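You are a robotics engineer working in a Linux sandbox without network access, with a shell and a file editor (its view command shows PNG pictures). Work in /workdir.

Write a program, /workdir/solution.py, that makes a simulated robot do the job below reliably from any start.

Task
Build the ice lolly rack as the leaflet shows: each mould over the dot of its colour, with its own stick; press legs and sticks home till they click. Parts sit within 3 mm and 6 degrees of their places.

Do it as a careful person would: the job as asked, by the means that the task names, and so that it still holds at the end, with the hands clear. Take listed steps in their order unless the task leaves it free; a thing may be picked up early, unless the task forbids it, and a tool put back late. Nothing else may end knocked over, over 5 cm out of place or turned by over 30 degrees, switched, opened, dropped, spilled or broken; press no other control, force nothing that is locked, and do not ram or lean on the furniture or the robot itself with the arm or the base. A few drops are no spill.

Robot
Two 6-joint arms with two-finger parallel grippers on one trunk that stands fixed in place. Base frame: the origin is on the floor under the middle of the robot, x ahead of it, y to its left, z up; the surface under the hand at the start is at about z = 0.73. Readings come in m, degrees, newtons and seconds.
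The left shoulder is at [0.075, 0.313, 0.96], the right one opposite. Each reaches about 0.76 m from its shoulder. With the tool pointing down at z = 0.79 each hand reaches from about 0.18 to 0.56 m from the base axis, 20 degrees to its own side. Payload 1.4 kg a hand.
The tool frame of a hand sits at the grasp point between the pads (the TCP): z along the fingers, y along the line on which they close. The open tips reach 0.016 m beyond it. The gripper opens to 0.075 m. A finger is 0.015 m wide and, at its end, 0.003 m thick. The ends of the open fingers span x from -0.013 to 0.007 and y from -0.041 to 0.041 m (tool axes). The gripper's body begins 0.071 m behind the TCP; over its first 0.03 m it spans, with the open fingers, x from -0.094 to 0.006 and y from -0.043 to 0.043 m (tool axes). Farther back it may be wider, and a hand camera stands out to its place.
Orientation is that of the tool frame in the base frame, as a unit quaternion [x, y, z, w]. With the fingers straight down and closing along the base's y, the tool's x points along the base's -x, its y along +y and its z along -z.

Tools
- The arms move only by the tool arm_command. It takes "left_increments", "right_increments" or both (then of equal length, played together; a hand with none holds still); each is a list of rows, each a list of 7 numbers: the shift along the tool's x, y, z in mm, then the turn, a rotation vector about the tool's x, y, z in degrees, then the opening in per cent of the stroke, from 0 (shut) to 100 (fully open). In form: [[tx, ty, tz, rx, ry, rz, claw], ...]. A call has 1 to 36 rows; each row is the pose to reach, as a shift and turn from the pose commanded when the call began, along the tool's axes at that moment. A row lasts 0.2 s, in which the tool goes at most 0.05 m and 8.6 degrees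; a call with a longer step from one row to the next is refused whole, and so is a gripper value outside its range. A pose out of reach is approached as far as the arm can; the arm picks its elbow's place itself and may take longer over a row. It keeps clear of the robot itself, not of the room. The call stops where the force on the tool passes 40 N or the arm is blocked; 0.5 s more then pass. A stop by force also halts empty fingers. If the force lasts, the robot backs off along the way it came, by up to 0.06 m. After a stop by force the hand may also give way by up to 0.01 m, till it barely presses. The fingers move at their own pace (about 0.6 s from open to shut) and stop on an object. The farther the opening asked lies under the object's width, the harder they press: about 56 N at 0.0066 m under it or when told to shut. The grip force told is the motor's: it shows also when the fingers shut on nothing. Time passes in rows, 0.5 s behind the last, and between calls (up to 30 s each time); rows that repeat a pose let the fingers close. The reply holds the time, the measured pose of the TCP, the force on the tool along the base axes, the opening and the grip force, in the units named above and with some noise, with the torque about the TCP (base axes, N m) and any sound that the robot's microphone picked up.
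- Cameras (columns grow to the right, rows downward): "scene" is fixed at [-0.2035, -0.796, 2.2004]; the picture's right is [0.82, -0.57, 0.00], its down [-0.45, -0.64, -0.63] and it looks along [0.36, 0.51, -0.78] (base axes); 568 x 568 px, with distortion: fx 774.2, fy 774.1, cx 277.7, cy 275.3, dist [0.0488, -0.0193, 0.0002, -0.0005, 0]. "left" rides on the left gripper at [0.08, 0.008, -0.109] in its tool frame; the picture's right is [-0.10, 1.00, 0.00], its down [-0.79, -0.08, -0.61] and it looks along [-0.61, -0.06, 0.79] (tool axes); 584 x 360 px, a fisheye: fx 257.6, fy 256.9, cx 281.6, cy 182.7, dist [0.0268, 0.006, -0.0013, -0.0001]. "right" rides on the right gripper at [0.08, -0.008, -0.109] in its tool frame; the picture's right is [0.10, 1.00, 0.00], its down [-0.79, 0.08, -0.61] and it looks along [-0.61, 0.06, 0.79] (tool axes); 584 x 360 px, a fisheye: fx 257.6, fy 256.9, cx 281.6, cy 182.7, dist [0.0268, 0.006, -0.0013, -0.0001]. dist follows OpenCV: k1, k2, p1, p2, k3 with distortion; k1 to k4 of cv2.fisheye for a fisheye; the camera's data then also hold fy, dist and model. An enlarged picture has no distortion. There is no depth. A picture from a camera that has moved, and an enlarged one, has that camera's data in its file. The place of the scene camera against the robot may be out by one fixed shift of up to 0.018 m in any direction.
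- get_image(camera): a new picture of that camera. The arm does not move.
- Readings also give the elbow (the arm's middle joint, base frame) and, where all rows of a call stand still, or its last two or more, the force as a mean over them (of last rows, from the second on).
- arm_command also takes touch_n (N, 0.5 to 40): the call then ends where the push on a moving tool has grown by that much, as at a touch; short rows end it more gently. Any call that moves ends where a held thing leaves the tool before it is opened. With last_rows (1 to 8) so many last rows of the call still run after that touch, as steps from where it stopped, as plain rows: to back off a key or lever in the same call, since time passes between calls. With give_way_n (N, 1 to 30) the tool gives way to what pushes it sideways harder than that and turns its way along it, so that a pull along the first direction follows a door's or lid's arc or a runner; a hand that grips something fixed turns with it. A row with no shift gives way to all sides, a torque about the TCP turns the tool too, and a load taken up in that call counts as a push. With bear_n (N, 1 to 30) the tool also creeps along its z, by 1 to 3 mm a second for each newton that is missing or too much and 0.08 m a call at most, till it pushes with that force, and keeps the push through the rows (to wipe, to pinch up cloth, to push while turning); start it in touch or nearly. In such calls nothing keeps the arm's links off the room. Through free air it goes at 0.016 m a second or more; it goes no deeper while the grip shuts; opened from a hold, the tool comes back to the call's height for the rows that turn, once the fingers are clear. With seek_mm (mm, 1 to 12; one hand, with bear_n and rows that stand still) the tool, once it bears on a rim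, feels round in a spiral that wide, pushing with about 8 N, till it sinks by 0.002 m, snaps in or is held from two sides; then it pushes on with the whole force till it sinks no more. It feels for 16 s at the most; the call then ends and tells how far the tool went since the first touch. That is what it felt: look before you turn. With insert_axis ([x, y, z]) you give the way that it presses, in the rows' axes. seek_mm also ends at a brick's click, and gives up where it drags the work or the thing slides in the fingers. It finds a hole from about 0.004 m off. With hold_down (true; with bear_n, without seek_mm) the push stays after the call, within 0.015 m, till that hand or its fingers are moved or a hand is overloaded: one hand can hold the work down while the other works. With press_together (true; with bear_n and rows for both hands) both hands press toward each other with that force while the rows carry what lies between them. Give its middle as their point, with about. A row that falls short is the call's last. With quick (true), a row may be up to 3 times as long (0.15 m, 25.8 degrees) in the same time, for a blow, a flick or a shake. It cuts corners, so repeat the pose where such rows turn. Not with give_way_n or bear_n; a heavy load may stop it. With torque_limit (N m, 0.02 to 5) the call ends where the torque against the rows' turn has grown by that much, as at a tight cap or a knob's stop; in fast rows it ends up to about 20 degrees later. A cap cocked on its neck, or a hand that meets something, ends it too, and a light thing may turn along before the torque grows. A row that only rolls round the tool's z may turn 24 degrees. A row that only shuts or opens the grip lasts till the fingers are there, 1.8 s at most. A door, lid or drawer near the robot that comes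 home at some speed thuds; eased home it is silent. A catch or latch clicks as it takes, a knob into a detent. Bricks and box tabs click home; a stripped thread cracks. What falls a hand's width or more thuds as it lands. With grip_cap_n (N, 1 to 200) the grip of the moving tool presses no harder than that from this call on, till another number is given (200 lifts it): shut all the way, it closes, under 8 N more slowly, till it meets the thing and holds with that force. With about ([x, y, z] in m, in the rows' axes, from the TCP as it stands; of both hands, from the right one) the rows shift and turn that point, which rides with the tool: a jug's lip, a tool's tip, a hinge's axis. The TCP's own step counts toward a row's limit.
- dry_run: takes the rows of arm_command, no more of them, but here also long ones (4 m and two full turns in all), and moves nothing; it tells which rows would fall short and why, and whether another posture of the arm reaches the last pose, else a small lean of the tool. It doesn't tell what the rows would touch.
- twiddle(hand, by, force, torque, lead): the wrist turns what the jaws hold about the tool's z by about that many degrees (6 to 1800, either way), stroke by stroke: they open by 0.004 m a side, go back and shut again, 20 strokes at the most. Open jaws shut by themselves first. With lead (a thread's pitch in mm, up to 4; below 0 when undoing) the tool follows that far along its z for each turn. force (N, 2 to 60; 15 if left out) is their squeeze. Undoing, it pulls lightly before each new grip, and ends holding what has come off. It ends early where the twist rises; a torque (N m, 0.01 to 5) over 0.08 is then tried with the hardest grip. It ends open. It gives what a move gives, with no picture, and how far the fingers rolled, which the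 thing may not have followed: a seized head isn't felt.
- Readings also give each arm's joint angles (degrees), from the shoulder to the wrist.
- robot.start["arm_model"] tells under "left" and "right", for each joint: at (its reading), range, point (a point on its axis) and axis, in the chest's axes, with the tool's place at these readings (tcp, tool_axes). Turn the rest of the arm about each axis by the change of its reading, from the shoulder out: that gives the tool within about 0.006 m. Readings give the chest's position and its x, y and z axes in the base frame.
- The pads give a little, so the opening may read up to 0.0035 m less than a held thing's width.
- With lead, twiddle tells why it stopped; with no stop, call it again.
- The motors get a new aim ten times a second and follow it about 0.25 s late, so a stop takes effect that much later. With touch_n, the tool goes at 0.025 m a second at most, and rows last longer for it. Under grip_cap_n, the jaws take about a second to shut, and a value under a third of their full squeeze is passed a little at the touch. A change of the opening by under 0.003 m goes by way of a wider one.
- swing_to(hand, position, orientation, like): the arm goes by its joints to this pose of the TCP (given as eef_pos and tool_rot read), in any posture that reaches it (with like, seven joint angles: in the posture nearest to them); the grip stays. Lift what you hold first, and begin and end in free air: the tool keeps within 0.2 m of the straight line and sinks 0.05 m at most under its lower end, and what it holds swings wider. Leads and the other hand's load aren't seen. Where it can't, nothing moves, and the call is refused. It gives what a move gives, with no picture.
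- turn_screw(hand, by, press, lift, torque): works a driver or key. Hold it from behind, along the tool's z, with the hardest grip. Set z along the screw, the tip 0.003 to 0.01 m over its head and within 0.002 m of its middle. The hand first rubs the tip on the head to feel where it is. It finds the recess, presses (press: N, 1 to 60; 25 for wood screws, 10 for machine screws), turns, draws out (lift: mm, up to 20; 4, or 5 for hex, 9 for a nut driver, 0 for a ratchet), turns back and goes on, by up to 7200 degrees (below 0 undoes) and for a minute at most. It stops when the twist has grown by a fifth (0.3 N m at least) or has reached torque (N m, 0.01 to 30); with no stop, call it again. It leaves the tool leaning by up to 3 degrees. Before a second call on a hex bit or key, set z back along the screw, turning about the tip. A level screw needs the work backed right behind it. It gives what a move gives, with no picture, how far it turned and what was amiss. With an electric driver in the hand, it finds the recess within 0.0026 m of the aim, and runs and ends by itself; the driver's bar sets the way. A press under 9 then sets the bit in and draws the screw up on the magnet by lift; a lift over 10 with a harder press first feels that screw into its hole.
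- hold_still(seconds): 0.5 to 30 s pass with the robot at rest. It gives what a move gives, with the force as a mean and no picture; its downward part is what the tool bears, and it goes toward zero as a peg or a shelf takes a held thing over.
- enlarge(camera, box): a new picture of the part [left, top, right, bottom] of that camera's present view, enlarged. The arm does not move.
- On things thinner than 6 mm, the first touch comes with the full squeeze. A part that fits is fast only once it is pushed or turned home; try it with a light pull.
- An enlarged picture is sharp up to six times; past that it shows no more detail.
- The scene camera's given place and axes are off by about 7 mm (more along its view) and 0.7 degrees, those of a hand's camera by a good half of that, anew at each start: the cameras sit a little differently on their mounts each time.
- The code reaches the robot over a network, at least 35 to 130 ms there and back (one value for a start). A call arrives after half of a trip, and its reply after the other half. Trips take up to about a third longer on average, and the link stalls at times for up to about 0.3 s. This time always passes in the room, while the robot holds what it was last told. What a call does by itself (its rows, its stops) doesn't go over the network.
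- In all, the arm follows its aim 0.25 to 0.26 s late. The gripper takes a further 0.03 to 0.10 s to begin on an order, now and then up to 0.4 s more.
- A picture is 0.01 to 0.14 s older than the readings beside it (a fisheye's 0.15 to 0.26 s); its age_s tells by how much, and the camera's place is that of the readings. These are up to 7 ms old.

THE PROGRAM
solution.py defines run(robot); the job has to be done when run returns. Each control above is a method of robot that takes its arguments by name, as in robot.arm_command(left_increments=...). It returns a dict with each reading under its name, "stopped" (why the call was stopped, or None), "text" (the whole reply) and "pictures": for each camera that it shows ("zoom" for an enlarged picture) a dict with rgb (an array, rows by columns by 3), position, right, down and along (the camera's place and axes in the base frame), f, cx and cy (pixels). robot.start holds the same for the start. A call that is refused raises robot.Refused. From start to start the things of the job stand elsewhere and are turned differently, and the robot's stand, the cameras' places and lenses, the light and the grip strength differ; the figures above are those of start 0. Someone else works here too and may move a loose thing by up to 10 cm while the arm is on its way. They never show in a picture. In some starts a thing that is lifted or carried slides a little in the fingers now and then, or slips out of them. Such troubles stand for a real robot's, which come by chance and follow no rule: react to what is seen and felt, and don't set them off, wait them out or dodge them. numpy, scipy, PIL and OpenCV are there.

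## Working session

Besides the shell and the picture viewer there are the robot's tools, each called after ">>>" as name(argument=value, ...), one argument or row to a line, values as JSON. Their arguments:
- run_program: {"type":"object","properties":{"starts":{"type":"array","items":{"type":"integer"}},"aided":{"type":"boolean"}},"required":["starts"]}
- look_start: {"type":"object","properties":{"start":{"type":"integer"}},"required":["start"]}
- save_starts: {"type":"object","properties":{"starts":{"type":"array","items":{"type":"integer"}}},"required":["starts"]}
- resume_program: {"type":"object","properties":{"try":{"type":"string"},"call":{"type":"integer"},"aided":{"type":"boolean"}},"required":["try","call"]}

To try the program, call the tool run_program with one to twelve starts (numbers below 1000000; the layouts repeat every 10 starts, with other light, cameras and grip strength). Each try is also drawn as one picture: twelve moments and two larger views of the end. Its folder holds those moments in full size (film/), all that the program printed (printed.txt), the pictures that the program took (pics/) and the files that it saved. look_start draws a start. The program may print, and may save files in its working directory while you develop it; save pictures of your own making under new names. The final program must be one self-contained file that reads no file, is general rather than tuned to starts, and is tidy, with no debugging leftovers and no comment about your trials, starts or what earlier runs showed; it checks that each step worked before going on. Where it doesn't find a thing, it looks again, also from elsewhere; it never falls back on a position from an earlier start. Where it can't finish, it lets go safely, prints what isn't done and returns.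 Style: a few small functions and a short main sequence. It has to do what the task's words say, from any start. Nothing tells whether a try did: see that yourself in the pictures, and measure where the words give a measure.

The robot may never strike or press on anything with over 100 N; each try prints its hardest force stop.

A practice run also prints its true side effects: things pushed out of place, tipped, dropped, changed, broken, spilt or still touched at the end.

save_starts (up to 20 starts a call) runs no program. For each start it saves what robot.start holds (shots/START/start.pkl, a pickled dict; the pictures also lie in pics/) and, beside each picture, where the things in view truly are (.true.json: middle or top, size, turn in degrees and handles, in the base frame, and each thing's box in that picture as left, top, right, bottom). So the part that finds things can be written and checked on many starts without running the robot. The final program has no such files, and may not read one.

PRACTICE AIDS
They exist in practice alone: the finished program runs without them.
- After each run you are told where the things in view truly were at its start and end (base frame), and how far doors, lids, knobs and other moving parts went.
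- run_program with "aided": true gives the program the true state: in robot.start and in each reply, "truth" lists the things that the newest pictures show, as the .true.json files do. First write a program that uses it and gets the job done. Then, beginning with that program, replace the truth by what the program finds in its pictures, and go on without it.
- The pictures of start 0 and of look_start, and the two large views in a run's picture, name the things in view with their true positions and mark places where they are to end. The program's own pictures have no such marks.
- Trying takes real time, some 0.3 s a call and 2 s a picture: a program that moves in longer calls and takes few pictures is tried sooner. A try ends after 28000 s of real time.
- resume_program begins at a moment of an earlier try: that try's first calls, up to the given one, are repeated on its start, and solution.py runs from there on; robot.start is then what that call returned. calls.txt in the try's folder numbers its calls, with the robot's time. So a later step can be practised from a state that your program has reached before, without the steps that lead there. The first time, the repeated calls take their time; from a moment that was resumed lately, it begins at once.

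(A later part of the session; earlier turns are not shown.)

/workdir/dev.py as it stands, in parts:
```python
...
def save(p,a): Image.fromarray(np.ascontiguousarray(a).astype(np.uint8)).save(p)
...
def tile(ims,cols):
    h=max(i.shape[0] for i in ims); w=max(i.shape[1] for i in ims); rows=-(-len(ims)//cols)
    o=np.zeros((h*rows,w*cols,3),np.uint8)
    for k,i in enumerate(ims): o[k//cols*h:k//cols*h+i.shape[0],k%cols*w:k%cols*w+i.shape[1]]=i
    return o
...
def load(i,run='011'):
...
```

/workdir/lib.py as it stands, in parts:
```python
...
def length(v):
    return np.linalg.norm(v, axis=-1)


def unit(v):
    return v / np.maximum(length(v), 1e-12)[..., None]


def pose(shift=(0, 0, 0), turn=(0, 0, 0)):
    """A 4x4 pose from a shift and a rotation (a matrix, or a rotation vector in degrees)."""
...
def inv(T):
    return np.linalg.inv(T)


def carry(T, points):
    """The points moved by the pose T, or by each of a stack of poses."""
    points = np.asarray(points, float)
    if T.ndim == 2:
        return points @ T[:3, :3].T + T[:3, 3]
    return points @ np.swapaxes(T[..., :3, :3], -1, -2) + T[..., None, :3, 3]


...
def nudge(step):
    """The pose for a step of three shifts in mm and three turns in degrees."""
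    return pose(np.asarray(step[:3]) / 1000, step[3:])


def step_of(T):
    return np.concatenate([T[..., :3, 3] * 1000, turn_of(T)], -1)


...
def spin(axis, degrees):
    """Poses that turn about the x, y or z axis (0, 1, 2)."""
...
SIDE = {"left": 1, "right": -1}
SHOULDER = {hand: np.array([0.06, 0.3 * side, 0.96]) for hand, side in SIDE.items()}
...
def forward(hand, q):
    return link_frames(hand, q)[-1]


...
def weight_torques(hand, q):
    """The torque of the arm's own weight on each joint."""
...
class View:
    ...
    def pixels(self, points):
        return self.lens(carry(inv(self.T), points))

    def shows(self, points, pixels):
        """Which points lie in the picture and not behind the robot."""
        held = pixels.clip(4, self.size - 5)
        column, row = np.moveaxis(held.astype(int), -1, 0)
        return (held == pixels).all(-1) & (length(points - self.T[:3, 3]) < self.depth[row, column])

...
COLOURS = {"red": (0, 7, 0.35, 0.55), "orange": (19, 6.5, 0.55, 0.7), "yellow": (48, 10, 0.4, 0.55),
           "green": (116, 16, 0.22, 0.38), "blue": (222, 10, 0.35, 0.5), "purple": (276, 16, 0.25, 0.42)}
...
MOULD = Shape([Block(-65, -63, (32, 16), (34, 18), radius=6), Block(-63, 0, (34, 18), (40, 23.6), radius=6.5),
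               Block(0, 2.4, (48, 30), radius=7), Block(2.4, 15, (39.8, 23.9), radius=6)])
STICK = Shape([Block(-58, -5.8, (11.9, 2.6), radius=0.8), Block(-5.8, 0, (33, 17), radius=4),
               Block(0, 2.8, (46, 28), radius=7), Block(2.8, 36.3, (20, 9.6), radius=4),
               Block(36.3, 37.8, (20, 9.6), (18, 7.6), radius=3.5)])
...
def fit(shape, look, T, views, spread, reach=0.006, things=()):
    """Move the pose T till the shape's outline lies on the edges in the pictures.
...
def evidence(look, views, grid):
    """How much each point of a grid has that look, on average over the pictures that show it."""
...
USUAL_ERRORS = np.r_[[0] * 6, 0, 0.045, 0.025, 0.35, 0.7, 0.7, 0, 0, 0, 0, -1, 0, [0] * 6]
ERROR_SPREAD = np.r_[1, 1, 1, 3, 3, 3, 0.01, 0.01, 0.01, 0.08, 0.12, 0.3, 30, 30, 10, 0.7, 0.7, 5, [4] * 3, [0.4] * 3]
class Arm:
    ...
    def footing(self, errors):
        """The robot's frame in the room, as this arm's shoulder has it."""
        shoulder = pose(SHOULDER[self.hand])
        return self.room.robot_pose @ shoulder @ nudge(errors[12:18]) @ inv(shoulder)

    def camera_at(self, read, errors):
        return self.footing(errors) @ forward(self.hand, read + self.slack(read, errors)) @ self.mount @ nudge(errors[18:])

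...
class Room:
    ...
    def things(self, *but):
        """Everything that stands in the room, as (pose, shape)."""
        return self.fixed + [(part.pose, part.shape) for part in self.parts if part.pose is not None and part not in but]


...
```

>>> run_program(
  starts=[10,11,12,13,14,15,16,17,18,19],
  aided=true,
)

```text
start 10: the program ran to its end; ended at 211 s after 159 calls; force stops 0; side effects: none; picture: runs/011_start10/film.png
truly, at the start (base frame, m): drip pan middle [0.37, -0.21, 0.752], turned -90.0 degrees; rack plate middle [0.33, 0.09, 0.756], turned -90.0 degrees; lolly mould middle [0.63, 0.425, 0.77], turned 12.0 degrees; lolly mould middle [0.45, 0.513, 0.781], turned 88.0 degrees; lolly mould middle [0.443, 0.341, 0.781], turned -97.0 degrees; lolly mould middle [0.49, 0.411, 0.781], turned -44.0 degrees; lolly mould middle [0.563, 0.191, 0.781], turned 98.0 degrees; lolly mould middle [0.502, 0.282, 0.781], turned 176.0 degrees; rack leg middle [0.375, 0.425, 0.791], turned -90.0 degrees; rack leg middle [0.375, 0.345, 0.791], turned -90.0 degrees; lolly stick middle [0.471, -0.215, 0.758], turned 30.0 degrees; lolly stick middle [0.652, -0.138, 0.745], turned 97.0 degrees; lolly stick middle [0.458, -0.323, 0.753], turned 142.0 degrees; lolly stick middle [0.441, -0.285, 0.754], turned 48.0 degrees; lolly stick middle [0.577, -0.026, 0.758], turned -159.0 degrees; lolly stick middle [0.284, -0.15, 0.76], turned 26.0 degrees
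truly, at the end (base frame, m): drip pan middle [0.37, -0.21, 0.752], turned -90.0 degrees; rack plate middle [0.33, 0.09, 0.756], turned -90.0 degrees; lolly mould middle [0.63, 0.425, 0.77], turned 12.0 degrees; lolly mould middle [0.45, 0.513, 0.781], turned 88.0 degrees; lolly mould middle [0.443, 0.341, 0.781], turned -97.0 degrees; lolly mould middle [0.49, 0.411, 0.781], turned -44.0 degrees; lolly mould middle [0.563, 0.191, 0.781], turned 98.0 degrees; lolly mould middle [0.502, 0.282, 0.781], turned 176.0 degrees; rack leg middle [0.375, 0.425, 0.791], turned -90.0 degrees; rack leg middle [0.375, 0.345, 0.791], turned -90.0 degrees; lolly stick middle [0.471, -0.215, 0.758], turned 30.0 degrees; lolly stick middle [0.652, -0.138, 0.745], turned 97.0 degrees; lolly stick middle [0.458, -0.323, 0.753], turned 142.0 degrees; lolly stick middle [0.441, -0.285, 0.754], turned 48.0 degrees; lolly stick middle [0.577, -0.026, 0.758], turned -159.0 degrees; lolly stick middle [0.284, -0.15, 0.76], turned 26.0 degrees
left rms [0.35 0.44 0.28 0.06 0.1  0.1 ]
right rms [0.54 0.47 0.3  0.05 0.11 0.08]
223 210.5

start 11: the program ran to its end; ended at 210 s after 161 calls; force stops 0; side effects: none; picture: runs/011_start11/film.png
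truly, at the start (base frame, m): drip pan middle [0.404, -0.433, 0.752], turned -110.0 degrees; rack plate middle [0.38, -0.06, 0.756], turned -90.0 degrees; lolly mould middle [0.337, 0.254, 0.781], turned -26.0 degrees; lolly mould middle [0.521, 0.132, 0.781], turned -67.0 degrees; lolly mould middle [0.701, 0.274, 0.77], turned -3.0 degrees; lolly mould middle [0.392, 0.361, 0.781], turned -41.0 degrees; lolly mould middle [0.714, 0.323, 0.743], turned -33.0 degrees; lolly mould middle [0.537, 0.35, 0.781], turned 156.0 degrees; rack leg middle [0.425, 0.275, 0.791], turned -90.0 degrees; rack leg middle [0.425, 0.195, 0.791], turned -90.0 degrees; lolly stick middle [0.615, -0.033, 0.758], turned 176.0 degrees; lolly stick middle [0.683, -0.466, 0.742], turned -172.0 degrees; lolly stick middle [0.603, -0.118, 0.758], turned -98.0 degrees; lolly stick middle [0.473, -0.253, 0.758], turned -164.0 degrees; lolly stick middle [0.678, -0.656, 0.747], turned 146.0 degrees; lolly stick middle [0.568, -0.255, 0.758], turned 158.0 degrees
truly, at the end (base frame, m): drip pan middle [0.404, -0.433, 0.752], turned -110.0 degrees; rack plate middle [0.38, -0.06, 0.756], turned -90.0 degrees; lolly mould middle [0.337, 0.254, 0.781], turned -26.0 degrees; lolly mould middle [0.521, 0.132, 0.781], turned -67.0 degrees; lolly mould middle [0.701, 0.274, 0.77], turned -3.0 degrees; lolly mould middle [0.392, 0.361, 0.781], turned -41.0 degrees; lolly mould middle [0.714, 0.323, 0.743], turned -33.0 degrees; lolly mould middle [0.537, 0.35, 0.781], turned 156.0 degrees; rack leg middle [0.425, 0.275, 0.791], turned -90.0 degrees; rack leg middle [0.425, 0.195, 0.791], turned -90.0 degrees; lolly stick middle [0.615, -0.033, 0.758], turned 176.0 degrees; lolly stick middle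 [0.683, -0.466, 0.742], turned -172.0 degrees; lolly stick middle [0.603, -0.118, 0.758], turned -98.0 degrees; lolly stick middle [0.473, -0.253, 0.758], turned -164.0 degrees; lolly stick middle [0.678, -0.656, 0.747], turned 146.0 degrees; lolly stick middle [0.568, -0.255, 0.758], turned 158.0 degrees
left rms [0.47 0.36 0.22 0.07 0.07 0.09]
right rms [0.42 0.66 0.23 0.06 0.07 0.09]
227 209.5

start 12: the program ran to its end; ended at 216 s after 159 calls; force stops 0; side effects: none; picture: runs/011_start12/film.png
truly, at the start (base frame, m): drip pan middle [0.394, -0.444, 0.752], turned 100.0 degrees; rack plate middle [0.33, -0.06, 0.756], turned -90.0 degrees; lolly mould middle [0.482, 0.267, 0.781], turned 18.0 degrees; lolly mould middle [0.299, 0.149, 0.781], turned -180.0 degrees; lolly mould middle [0.633, 0.218, 0.77], turned 75.0 degrees; lolly mould middle [0.549, 0.04, 0.781], turned -29.0 degrees; lolly mould middle [0.473, 0.336, 0.781], turned 179.0 degrees; lolly mould middle [0.366, 0.351, 0.781], turned 161.0 degrees; rack leg middle [0.375, 0.275, 0.791], turned -90.0 degrees; rack leg middle [0.375, 0.195, 0.791], turned -90.0 degrees; lolly stick middle [0.482, -0.427, 0.758], turned -54.0 degrees; lolly stick middle [0.477, -0.259, 0.758], turned 18.0 degrees; lolly stick middle [0.606, -0.489, 0.747], turned 108.0 degrees; lolly stick middle [0.647, -0.316, 0.746], turned -85.0 degrees; lolly stick middle [0.369, -0.206, 0.758], turned 139.0 degrees; lolly stick middle [0.602, -0.411, 0.76], turned -175.0 degrees
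truly, at the end (base frame, m): drip pan middle [0.394, -0.444, 0.752], turned 100.0 degrees; rack plate middle [0.33, -0.06, 0.756], turned -90.0 degrees; lolly mould middle [0.482, 0.267, 0.781], turned 18.0 degrees; lolly mould middle [0.299, 0.149, 0.781], turned -180.0 degrees; lolly mould middle [0.633, 0.218, 0.77], turned 75.0 degrees; lolly mould middle [0.549, 0.04, 0.781], turned -29.0 degrees; lolly mould middle [0.473, 0.336, 0.781], turned 179.0 degrees; lolly mould middle [0.366, 0.351, 0.781], turned 161.0 degrees; rack leg middle [0.375, 0.275, 0.791], turned -90.0 degrees; rack leg middle [0.375, 0.195, 0.791], turned -90.0 degrees; lolly stick middle [0.482, -0.427, 0.758], turned -54.0 degrees; lolly stick middle [0.477, -0.259, 0.758], turned 18.0 degrees; lolly stick middle [0.606, -0.489, 0.747], turned 108.0 degrees; lolly stick middle [0.647, -0.316, 0.746], turned -85.0 degrees; lolly stick middle [0.369, -0.206, 0.758], turned 139.0 degrees; lolly stick middle [0.602, -0.411, 0.76], turned -175.0 degrees
left rms [0.71 0.54 0.25 0.06 0.07 0.12]
right rms [0.27 0.41 0.23 0.05 0.11 0.08]
217 215.9

start 13: the program ran to its end; ended at 218 s after 159 calls; force stops 0; side effects: none; picture: runs/011_start13/film.png
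truly, at the start (base frame, m): drip pan middle [0.305, -0.334, 0.752], turned 85.0 degrees; rack plate middle [0.33, 0.04, 0.756], turned -90.0 degrees; lolly mould middle [0.614, 0.493, 0.775], turned -7.0 degrees; lolly mould middle [0.503, 0.413, 0.754], turned -96.0 degrees; lolly mould middle [0.599, 0.299, 0.782], turned 13.0 degrees; lolly mould middle [0.393, 0.435, 0.781], turned -53.0 degrees; lolly mould middle [0.55, 0.019, 0.781], turned -70.0 degrees; lolly mould middle [0.46, 0.329, 0.781], turned 137.0 degrees; rack leg middle [0.375, 0.375, 0.791], turned -90.0 degrees; rack leg middle [0.375, 0.295, 0.791], turned -90.0 degrees; lolly stick middle [0.483, -0.285, 0.758], turned -166.0 degrees; lolly stick middle [0.398, -0.144, 0.758], turned -156.0 degrees; lolly stick middle [0.471, -0.436, 0.756], turned -172.0 degrees; lolly stick middle [0.536, -0.088, 0.758], turned 50.0 degrees; lolly stick middle [0.468, -0.169, 0.758], turned -161.0 degrees; lolly stick middle [0.477, -0.357, 0.758], turned 35.0 degrees
truly, at the end (base frame, m): drip pan middle [0.305, -0.334, 0.752], turned 85.0 degrees; rack plate middle [0.33, 0.04, 0.756], turned -90.0 degrees; lolly mould middle [0.614, 0.493, 0.775], turned -7.0 degrees; lolly mould middle [0.503, 0.413, 0.754], turned -96.0 degrees; lolly mould middle [0.599, 0.299, 0.782], turned 13.0 degrees; lolly mould middle [0.393, 0.435, 0.781], turned -53.0 degrees; lolly mould middle [0.55, 0.019, 0.781], turned -70.0 degrees; lolly mould middle [0.46, 0.329, 0.781], turned 137.0 degrees; rack leg middle [0.375, 0.375, 0.791], turned -90.0 degrees; rack leg middle [0.375, 0.295, 0.791], turned -90.0 degrees; lolly stick middle [0.483, -0.285, 0.758], turned -166.0 degrees; lolly stick middle [0.398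, -0.144, 0.758], turned -156.0 degrees; lolly stick middle [0.471, -0.436, 0.756], turned -172.0 degrees; lolly stick middle [0.536, -0.088, 0.758], turned 50.0 degrees; lolly stick middle [0.468, -0.169, 0.758], turned -161.0 degrees; lolly stick middle [0.477, -0.357, 0.758], turned 35.0 degrees
left rms [0.53 0.75 0.27 0.08 0.07 0.12]
right rms [0.79 0.73 0.2  0.04 0.1  0.1 ]
227 218.2

start 14: the program ran to its end; ended at 222 s after 164 calls; force stops 0; side effects: none; picture: runs/011_start14/film.png
truly, at the start (base frame, m): drip pan middle [0.42, -0.31, 0.752], turned -90.0 degrees; rack plate middle [0.38, -0.01, 0.756], turned -90.0 degrees; lolly mould middle [0.7, 0.415, 0.77], turned 130.0 degrees; lolly mould middle [0.5, 0.441, 0.776], turned 4.0 degrees; lolly mould middle [0.692, 0.266, 0.77], turned 143.0 degrees; lolly mould middle [0.411, 0.413, 0.781], turned 69.0 degrees; lolly mould middle [0.558, 0.4, 0.782], turned 22.0 degrees; lolly mould middle [0.597, 0.006, 0.781], turned -141.0 degrees; rack leg middle [0.425, 0.325, 0.791], turned -90.0 degrees; rack leg middle [0.425, 0.245, 0.791], turned -90.0 degrees; lolly stick middle [0.499, -0.332, 0.758], turned 146.0 degrees; lolly stick middle [0.601, -0.063, 0.758], turned -154.0 degrees; lolly stick middle [0.516, -0.233, 0.758], turned -18.0 degrees; lolly stick middle [0.684, -0.417, 0.747], turned 94.0 degrees; lolly stick middle [0.594, -0.124, 0.758], turned -151.0 degrees; lolly stick middle [0.521, -0.405, 0.758], turned -150.0 degrees
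truly, at the end (base frame, m): drip pan middle [0.42, -0.31, 0.752], turned -90.0 degrees; rack plate middle [0.38, -0.01, 0.756], turned -90.0 degrees; lolly mould middle [0.7, 0.415, 0.77], turned 130.0 degrees; lolly mould middle [0.5, 0.441, 0.776], turned 4.0 degrees; lolly mould middle [0.692, 0.266, 0.77], turned 143.0 degrees; lolly mould middle [0.411, 0.413, 0.781], turned 69.0 degrees; lolly mould middle [0.558, 0.4, 0.782], turned 22.0 degrees; lolly mould middle [0.597, 0.006, 0.781], turned -141.0 degrees; rack leg middle [0.425, 0.325, 0.791], turned -90.0 degrees; rack leg middle [0.425, 0.245, 0.791], turned -90.0 degrees; lolly stick middle [0.499, -0.332, 0.758], turned 146.0 degrees; lolly stick middle [0.601, -0.063, 0.758], turned -154.0 degrees; lolly stick middle [0.516, -0.233, 0.758], turned -18.0 degrees; lolly stick middle [0.684, -0.417, 0.747], turned 94.0 degrees; lolly stick middle [0.594, -0.124, 0.758], turned -151.0 degrees; lolly stick middle [0.521, -0.405, 0.758], turned -150.0 degrees
left rms [0.33 0.58 0.18 0.05 0.07 0.1 ]
right rms [1.8  0.78 0.92 0.12 0.21 0.09]
230 221.8

start 15: the program ran to its end; ended at 202 s after 158 calls; force stops 0; side effects: none; picture: runs/011_start15/film.png
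truly, at the start (base frame, m): drip pan middle [0.461, -0.433, 0.752], turned -85.0 degrees; rack plate middle [0.33, -0.01, 0.756], turned -90.0 degrees; lolly mould middle [0.46, 0.188, 0.781], turned -69.0 degrees; lolly mould middle [0.358, 0.29, 0.781], turned -91.0 degrees; lolly mould middle [0.449, 0.315, 0.781], turned -54.0 degrees; lolly mould middle [0.425, 0.438, 0.777], turned -152.0 degrees; lolly mould middle [0.645, 0.298, 0.77], turned 58.0 degrees; lolly mould middle [0.495, 0.384, 0.781], turned 16.0 degrees; rack leg middle [0.375, 0.325, 0.791], turned -90.0 degrees; rack leg middle [0.375, 0.245, 0.791], turned -90.0 degrees; lolly stick middle [0.294, -0.236, 0.758], turned -90.0 degrees; lolly stick middle [0.401, -0.188, 0.758], turned -78.0 degrees; lolly stick middle [0.634, -0.294, 0.742], turned -178.0 degrees; lolly stick middle [0.594, -0.36, 0.758], turned 5.0 degrees; lolly stick middle [0.379, -0.254, 0.758], turned 158.0 degrees; lolly stick middle [0.542, -0.013, 0.753], turned 180.0 degrees
truly, at the end (base frame, m): drip pan middle [0.461, -0.433, 0.752], turned -85.0 degrees; rack plate middle [0.33, -0.01, 0.756], turned -90.0 degrees; lolly mould middle [0.46, 0.188, 0.781], turned -69.0 degrees; lolly mould middle [0.358, 0.29, 0.781], turned -91.0 degrees; lolly mould middle [0.449, 0.315, 0.781], turned -54.0 degrees; lolly mould middle [0.425, 0.438, 0.777], turned -152.0 degrees; lolly mould middle [0.645, 0.298, 0.77], turned 58.0 degrees; lolly mould middle [0.495, 0.384, 0.781], turned 16.0 degrees; rack leg middle [0.375, 0.325, 0.791], turned -90.0 degrees; rack leg middle [0.375, 0.245, 0.791], turned -90.0 degrees; lolly stick middle [0.294, -0.236, 0.758], turned -90.0 degrees; lolly stick middle [0.401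, -0.188, 0.758], turned -78.0 degrees; lolly stick middle [0.379, -0.254, 0.758], turned 158.0 degrees; lolly stick middle [0.542, -0.013, 0.753], turned 180.0 degrees; checked tea towel middle [0.374, 0.58, 0.748], its own corners [[0.465, 0.697, 0.766], [0.28, 0.689, 0.735], [0.307, 0.475, 0.735], [0.478, 0.475, 0.735]], 37% lying open
left rms [0.44 0.59 0.3  0.06 0.09 0.1 ]
right rms [0.44 0.62 0.21 0.05 0.11 0.13]
219 202.4

start 16: the program ran to its end; ended at 204 s after 158 calls; force stops 0; side effects: none; picture: runs/011_start16/film.png
truly, at the start (base frame, m): drip pan middle [0.32, -0.31, 0.752], turned -90.0 degrees; rack plate middle [0.28, -0.01, 0.756], turned -90.0 degrees; lolly mould middle [0.475, 0.437, 0.77], turned -88.0 degrees; lolly mould middle [0.285, 0.406, 0.781], turned 61.0 degrees; lolly mould middle [0.41, 0.242, 0.781], turned -37.0 degrees; lolly mould middle [0.589, 0.425, 0.77], turned 67.0 degrees; lolly mould middle [0.609, 0.239, 0.743], turned 174.0 degrees; lolly mould middle [0.513, -0.031, 0.781], turned -105.0 degrees; rack leg middle [0.325, 0.325, 0.791], turned -90.0 degrees; rack leg middle [0.325, 0.245, 0.791], turned -90.0 degrees; lolly stick middle [0.481, -0.507, 0.747], turned -124.0 degrees; lolly stick middle [0.441, -0.287, 0.758], turned 99.0 degrees; lolly stick middle [0.252, -0.359, 0.758], turned 96.0 degrees; lolly stick middle [0.545, -0.374, 0.758], turned -28.0 degrees; lolly stick middle [0.417, -0.206, 0.757], turned -129.0 degrees; lolly stick middle [0.433, -0.368, 0.758], turned 29.0 degrees
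truly, at the end (base frame, m): drip pan middle [0.32, -0.31, 0.752], turned -90.0 degrees; rack plate middle [0.28, -0.01, 0.756], turned -90.0 degrees; lolly mould middle [0.475, 0.437, 0.77], turned -88.0 degrees; lolly mould middle [0.285, 0.406, 0.781], turned 61.0 degrees; lolly mould middle [0.41, 0.242, 0.781], turned -37.0 degrees; lolly mould middle [0.589, 0.425, 0.77], turned 67.0 degrees; lolly mould middle [0.609, 0.239, 0.743], turned 174.0 degrees; rack leg middle [0.325, 0.325, 0.791], turned -90.0 degrees; rack leg middle [0.325, 0.245, 0.791], turned -90.0 degrees; lolly stick middle [0.481, -0.507, 0.747], turned -124.0 degrees; lolly stick middle [0.252, -0.359, 0.758], turned 96.0 degrees; lolly stick middle [0.545, -0.374, 0.758], turned -28.0 degrees; lolly stick middle [0.433, -0.368, 0.758], turned 29.0 degrees; checked tea towel middle [0.324, 0.58, 0.748], its own corners [[0.415, 0.697, 0.766], [0.23, 0.688, 0.735], [0.257, 0.475, 0.735], [0.428, 0.475, 0.735]], 37% lying open; linen basket middle [0.415, 0.585, 0.76], turned -90.0 degrees
left rms [0.35 0.46 0.26 0.05 0.09 0.07]
right rms [0.37 0.65 0.26 0.06 0.13 0.09]
221 204.2

start 17: the program ran to its end; ended at 204 s after 160 calls; force stops 0; side effects: none; picture: runs/011_start17/film.png
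truly, at the start (base frame, m): drip pan middle [0.376, -0.415, 0.752], turned 85.0 degrees; rack plate middle [0.28, -0.01, 0.756], turned -90.0 degrees; lolly mould middle [0.299, 0.206, 0.781], turned 94.0 degrees; lolly mould middle [0.584, 0.318, 0.77], turned 89.0 degrees; lolly mould middle [0.525, -0.129, 0.781], turned 139.0 degrees; lolly mould middle [0.25, 0.317, 0.781], turned 132.0 degrees; lolly mould middle [0.392, 0.39, 0.781], turned 38.0 degrees; lolly mould middle [0.511, 0.014, 0.781], turned 26.0 degrees; rack leg middle [0.325, 0.325, 0.791], turned -90.0 degrees; rack leg middle [0.325, 0.245, 0.791], turned -90.0 degrees; lolly stick middle [0.556, -0.507, 0.747], turned 50.0 degrees; lolly stick middle [0.297, -0.284, 0.758], turned 174.0 degrees; lolly stick middle [0.25, -0.364, 0.758], turned 92.0 degrees; lolly stick middle [0.399, -0.247, 0.758], turned -141.0 degrees; lolly stick middle [0.459, -0.265, 0.758], turned 59.0 degrees; lolly stick middle [0.569, -0.394, 0.752], turned 179.0 degrees
truly, at the end (base frame, m): drip pan middle [0.376, -0.415, 0.752], turned 85.0 degrees; rack plate middle [0.28, -0.01, 0.756], turned -90.0 degrees; lolly mould middle [0.299, 0.206, 0.781], turned 94.0 degrees; lolly mould middle [0.584, 0.318, 0.77], turned 89.0 degrees; lolly mould middle [0.25, 0.317, 0.781], turned 132.0 degrees; lolly mould middle [0.392, 0.39, 0.781], turned 38.0 degrees; lolly mould middle [0.511, 0.014, 0.781], turned 26.0 degrees; rack leg middle [0.325, 0.325, 0.791], turned -90.0 degrees; rack leg middle [0.325, 0.245, 0.791], turned -90.0 degrees; lolly stick middle [0.556, -0.507, 0.747], turned 50.0 degrees; lolly stick middle [0.297, -0.284, 0.758], turned 174.0 degrees; lolly stick middle [0.25, -0.364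, 0.758], turned 92.0 degrees; lolly stick middle [0.399, -0.247, 0.758], turned -141.0 degrees; lolly stick middle [0.459, -0.265, 0.758], turned 59.0 degrees; checked tea towel middle [0.324, 0.58, 0.748], its own corners [[0.415, 0.697, 0.766], [0.23, 0.688, 0.735], [0.257, 0.475, 0.735], [0.428, 0.475, 0.735]], 37% lying open; linen basket middle [0.415, 0.585, 0.76], turned -90.0 degrees
left rms [0.52 0.5  0.18 0.05 0.11 0.1 ]
right rms [0.39 0.48 0.21 0.06 0.08 0.09]
211 204.1

start 18: the program ran to its end; ended at 205 s after 160 calls; force stops 0; side effects: none; picture: runs/011_start18/film.png
truly, at the start (base frame, m): drip pan middle [0.423, -0.466, 0.752], turned -70.0 degrees; rack plate middle [0.38, -0.06, 0.756], turned -90.0 degrees; lolly mould middle [0.68, 0.236, 0.77], turned -38.0 degrees; lolly mould middle [0.74, 0.398, 0.743], turned 14.0 degrees; lolly mould middle [0.38, 0.139, 0.781], turned -120.0 degrees; lolly mould middle [0.466, 0.336, 0.781], turned -112.0 degrees; lolly mould middle [0.532, 0.256, 0.781], turned 1.0 degrees; lolly mould middle [0.605, 0.326, 0.784], turned -146.0 degrees; rack leg middle [0.425, 0.275, 0.791], turned -90.0 degrees; rack leg middle [0.425, 0.195, 0.791], turned -90.0 degrees; lolly stick middle [0.591, -0.016, 0.758], turned 45.0 degrees; lolly stick middle [0.546, -0.539, 0.747], turned -66.0 degrees; lolly stick middle [0.348, -0.221, 0.759], turned 28.0 degrees; lolly stick middle [0.535, -0.389, 0.758], turned 168.0 degrees; lolly stick middle [0.624, -0.059, 0.758], turned -85.0 degrees; lolly stick middle [0.548, -0.473, 0.75], turned 90.0 degrees
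truly, at the end (base frame, m): drip pan middle [0.423, -0.466, 0.752], turned -70.0 degrees; rack plate middle [0.38, -0.06, 0.756], turned -90.0 degrees; lolly mould middle [0.68, 0.236, 0.77], turned -38.0 degrees; lolly mould middle [0.74, 0.398, 0.743], turned 14.0 degrees; lolly mould middle [0.38, 0.139, 0.781], turned -120.0 degrees; lolly mould middle [0.466, 0.336, 0.781], turned -112.0 degrees; lolly mould middle [0.532, 0.256, 0.781], turned 1.0 degrees; lolly mould middle [0.605, 0.326, 0.784], turned -146.0 degrees; rack leg middle [0.425, 0.275, 0.791], turned -90.0 degrees; rack leg middle [0.425, 0.195, 0.791], turned -90.0 degrees; lolly stick middle [0.591, -0.016, 0.758], turned 45.0 degrees; lolly stick middle [0.546, -0.539, 0.747], turned -66.0 degrees; lolly stick middle [0.348, -0.221, 0.759], turned 28.0 degrees; lolly stick middle [0.535, -0.389, 0.758], turned 168.0 degrees; lolly stick middle [0.624, -0.059, 0.758], turned -85.0 degrees; lolly stick middle [0.548, -0.473, 0.75], turned 90.0 degrees
left rms [0.29 0.32 0.24 0.05 0.08 0.07]
right rms [0.3  0.54 0.21 0.06 0.11 0.09]
217 205.2

start 19: the program ran to its end; ended at 218 s after 159 calls; force stops 0; side effects: none; picture: runs/011_start19/film.png
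truly, at the start (base frame, m): drip pan middle [0.237, -0.392, 0.752], turned -90.0 degrees; rack plate middle [0.23, -0.06, 0.756], turned -90.0 degrees; lolly mould middle [0.401, 0.353, 0.781], turned 35.0 degrees; lolly mould middle [0.389, 0.191, 0.781], turned 46.0 degrees; lolly mould middle [0.502, 0.365, 0.782], turned 48.0 degrees; lolly mould middle [0.311, 0.131, 0.781], turned 169.0 degrees; lolly mould middle [0.526, 0.199, 0.77], turned -159.0 degrees; lolly mould middle [0.326, 0.354, 0.781], turned 147.0 degrees; rack leg middle [0.275, 0.275, 0.791], turned -90.0 degrees; rack leg middle [0.275, 0.195, 0.791], turned -90.0 degrees; lolly stick middle [0.445, 0.0, 0.758], turned 49.0 degrees; lolly stick middle [0.54, -0.41, 0.743], turned 150.0 degrees; lolly stick middle [0.451, -0.175, 0.758], turned 147.0 degrees; lolly stick middle [0.446, -0.383, 0.758], turned -9.0 degrees; lolly stick middle [0.302, -0.276, 0.758], turned -63.0 degrees; lolly stick middle [0.363, -0.449, 0.758], turned -33.0 degrees
truly, at the end (base frame, m): drip pan middle [0.237, -0.392, 0.752], turned -90.0 degrees; rack plate middle [0.23, -0.06, 0.756], turned -90.0 degrees; lolly mould middle [0.401, 0.353, 0.781], turned 35.0 degrees; lolly mould middle [0.389, 0.191, 0.781], turned 46.0 degrees; lolly mould middle [0.502, 0.365, 0.782], turned 48.0 degrees; lolly mould middle [0.311, 0.131, 0.781], turned 169.0 degrees; lolly mould middle [0.526, 0.199, 0.77], turned -159.0 degrees; lolly mould middle [0.326, 0.354, 0.781], turned 147.0 degrees; rack leg middle [0.275, 0.275, 0.791], turned -90.0 degrees; rack leg middle [0.275, 0.195, 0.791], turned -90.0 degrees; lolly stick middle [0.445, 0.0, 0.758], turned 49.0 degrees; lolly stick middle [0.54, -0.41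, 0.743], turned 150.0 degrees; lolly stick middle [0.451, -0.175, 0.758], turned 147.0 degrees; lolly stick middle [0.446, -0.383, 0.758], turned -9.0 degrees; lolly stick middle [0.302, -0.276, 0.758], turned -63.0 degrees; lolly stick middle [0.363, -0.449, 0.758], turned -33.0 degrees
left rms [0.52 0.5  0.2  0.05 0.1  0.1 ]
right rms [0.54 0.48 0.27 0.08 0.12 0.07]
229 217.8
```

```bash
cd /workdir && rm -rf runs/00[2-46-9]_* runs/010_* && cat > t8.py <<'E'
from dev import *
# bearings of upright moulds against the truth
out={}
for i in range(10):
    room=load(i); B={'left':[],'right':[]}
    for t in room.truth:
        if t['name']=='lolly mould' and t['tilt']==0: shape=MOULD; T0=pose(t['at'],(0,0,t['yaw']+90))@pose(-MOULD.middle); looks=COLOURS
        elif t['name']=='lolly stick' and t['tilt']==104: shape=STICK; T0=None; looks=COLOURS
        else: continue
        if T0 is None:
            c=[]
            for look in looks:
                if evidence(look,room.views,t['at'][None,None,None]+np.array([0,0,0]))[0,0,0]>.25:
                    for y in (0,90,180,270):
                        T=pose(t['at'],(0,0,t['yaw']+y))@spin(0,104)@pose(-STICK.middle)
                        c.append((fit(STICK,look,T,room.views,[10,10,10,2,2,2],.008)[1],y,look,T))
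            if not c: continue
            s,y,look,T0=max(c,key=lambda a:a[0])
            if i==0: print(s,y,look)
        else: look=max(looks,key=lambda l:evidence(l,room.views,t['at'][None,None,None])[0,0,0])
        for v in room.views:
            p=carry(T0,shape.corners)
            if v.shows(p,v.pixels(p)).mean()<.97 or length(t['at']-v.T[:3,3])>.45: continue
            T,s,_=fit(shape,look,T0,[v],[10,10,10,.5,.5,.5],.008,room.things())
            if s>.8: B[v.hand].append((v.read,t['at'],carry(inv(v.T)@T,shape.middle)))
    out[i]=dict(B=B,robot_pose=room.robot_pose,origin=room.origin,arms={a.hand:dict(sightings=a.sightings,mount=a.mount,errors=a.errors) for a in room.arms})
    for a in room.arms:
        if not B[a.hand]: continue
        r,p,c=(np.array(x) for x in zip(*B[a.hand])); C=a.camera_at(r,a.errors); seen=np.einsum('nij,nj->ni',C[:,:3,:3],c)+C[:,:3,3]
        d=unit(seen-C[:,:3,3]); e=(seen-p)*1e3; lat=e-d*(e*d).sum(1,keepdims=True)
        print(i,a.hand,len(r),'mean',e.mean(0),'lat rms',np.sqrt((lat**2).sum(1).mean()).round(1),'max',length(lat).max().round(1),'depth',(e*d).sum(1).mean().round(1),'footing',step_of(a.footing(a.errors)@pose(SHOULDER[a.hand]))-np.r_[(SHOULDER[a.hand]-room.origin)*1e3,0,0,0])
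pickle.dump(out,open('v/bear.pkl','wb'))
E
time python3 t8.py
```

```text
0.715527950310559 270 red
0 left 10 mean [ 1.96  1.27 -2.75] lat rms 1.5 max 2.7 depth 3.9 footing [-1.02  4.53  2.96  0.38 -0.73  0.88]
0 right 7 mean [ 0.41 -0.48 -4.28] lat rms 1.7 max 2.2 depth 5.8 footing [11.15 -0.66 -3.76 -0.18 -0.78  0.06]
1 left 20 mean [-2.22  2.03 -3.93] lat rms 3.4 max 5.1 depth 4.8 footing [-13.18  -2.93   3.72   0.33  -0.56   0.68]
1 right 9 mean [ 0.86  1.57 -3.72] lat rms 1.4 max 2.8 depth 4.2 footing [-4.5  -2.42  2.24 -0.13 -1.1  -0.4 ]
2 left 15 mean [-1.4   0.36 -4.53] lat rms 1.7 max 3.5 depth 5.4 footing [10.27 -1.67 -1.09  0.12 -0.7   0.11]
2 right 7 mean [ 0.87  1.28 -2.83] lat rms 2.0 max 2.7 depth 3.1 footing [ 2.44 -0.94 -0.43 -0.06 -1.19  0.6 ]
3 left 2 mean [-0.52 -1.82 -5.3 ] lat rms 1.3 max 1.4 depth 5.7 footing [ 1.11  1.15  1.94  0.08 -0.97 -0.04]
3 right 12 mean [ 0.67 -0.39 -3.54] lat rms 1.3 max 2.0 depth 3.8 footing [-14.18  -8.99  -1.73  -0.14  -0.93  -0.05]
4 left 11 mean [ 1.52 -0.32 -3.94] lat rms 1.8 max 2.8 depth 5.7 footing [-2.55 -0.29  3.02  0.19 -1.2  -0.16]
4 right 20 mean [ 0.58 -0.3  -5.24] lat rms 2.4 max 5.6 depth 5.8 footing [21.4  -3.06 -6.73  0.16 -0.78 -0.29]
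5 left 4 mean [ 2.27  0.65 -3.04] lat rms 1.9 max 2.7 depth 4.7 footing [ 7.18  0.72  1.78  0.33 -0.8   0.66]
5 right 11 mean [-0.59  1.1  -4.17] lat rms 1.2 max 2.9 depth 5.0 footing [-3.92  2.86  4.55  0.02 -0.36 -0.07]
6 left 8 mean [ 0.23 -1.48 -2.52] lat rms 1.5 max 2.5 depth 3.3 footing [-6.3  -3.39  4.78 -0.09 -0.55 -0.63]
6 right 12 mean [-1.41  0.69 -2.7 ] lat rms 1.1 max 2.1 depth 3.8 footing [ 1.61  4.45  3.01  0.09 -0.84  0.48]
7 left 13 mean [-1.57  0.91 -4.45] lat rms 1.1 max 2.3 depth 6.7 footing [11.91 -1.12 -0.94  0.11 -1.14 -0.57]
7 right 17 mean [-0.18  0.57 -3.87] lat rms 1.5 max 2.5 depth 4.8 footing [-2.25  2.6  -0.28  0.01 -0.54  0.54]
8 left 15 mean [-0.91 -0.01 -3.81] lat rms 1.8 max 3.0 depth 4.5 footing [-7.24  0.65  3.69  0.19 -0.59  0.38]
8 right 8 mean [-0.63  0.01 -2.72] lat rms 2.2 max 2.9 depth 2.8 footing [ 1.3   1.68  0.34 -0.03 -0.96  0.31]
9 left 15 mean [-2.2   0.44 -6.18] lat rms 2.0 max 3.6 depth 7.6 footing [ 8.83  1.29  0.3   0.02 -1.13  0.99]
9 right 15 mean [-0.3   1.4  -3.07] lat rms 1.7 max 2.8 depth 3.5 footing [11.47  1.01 -0.31  0.09 -1.53 -0.04]
real	1m5.878s
user	1m0.018s
sys	0m2.710s
```

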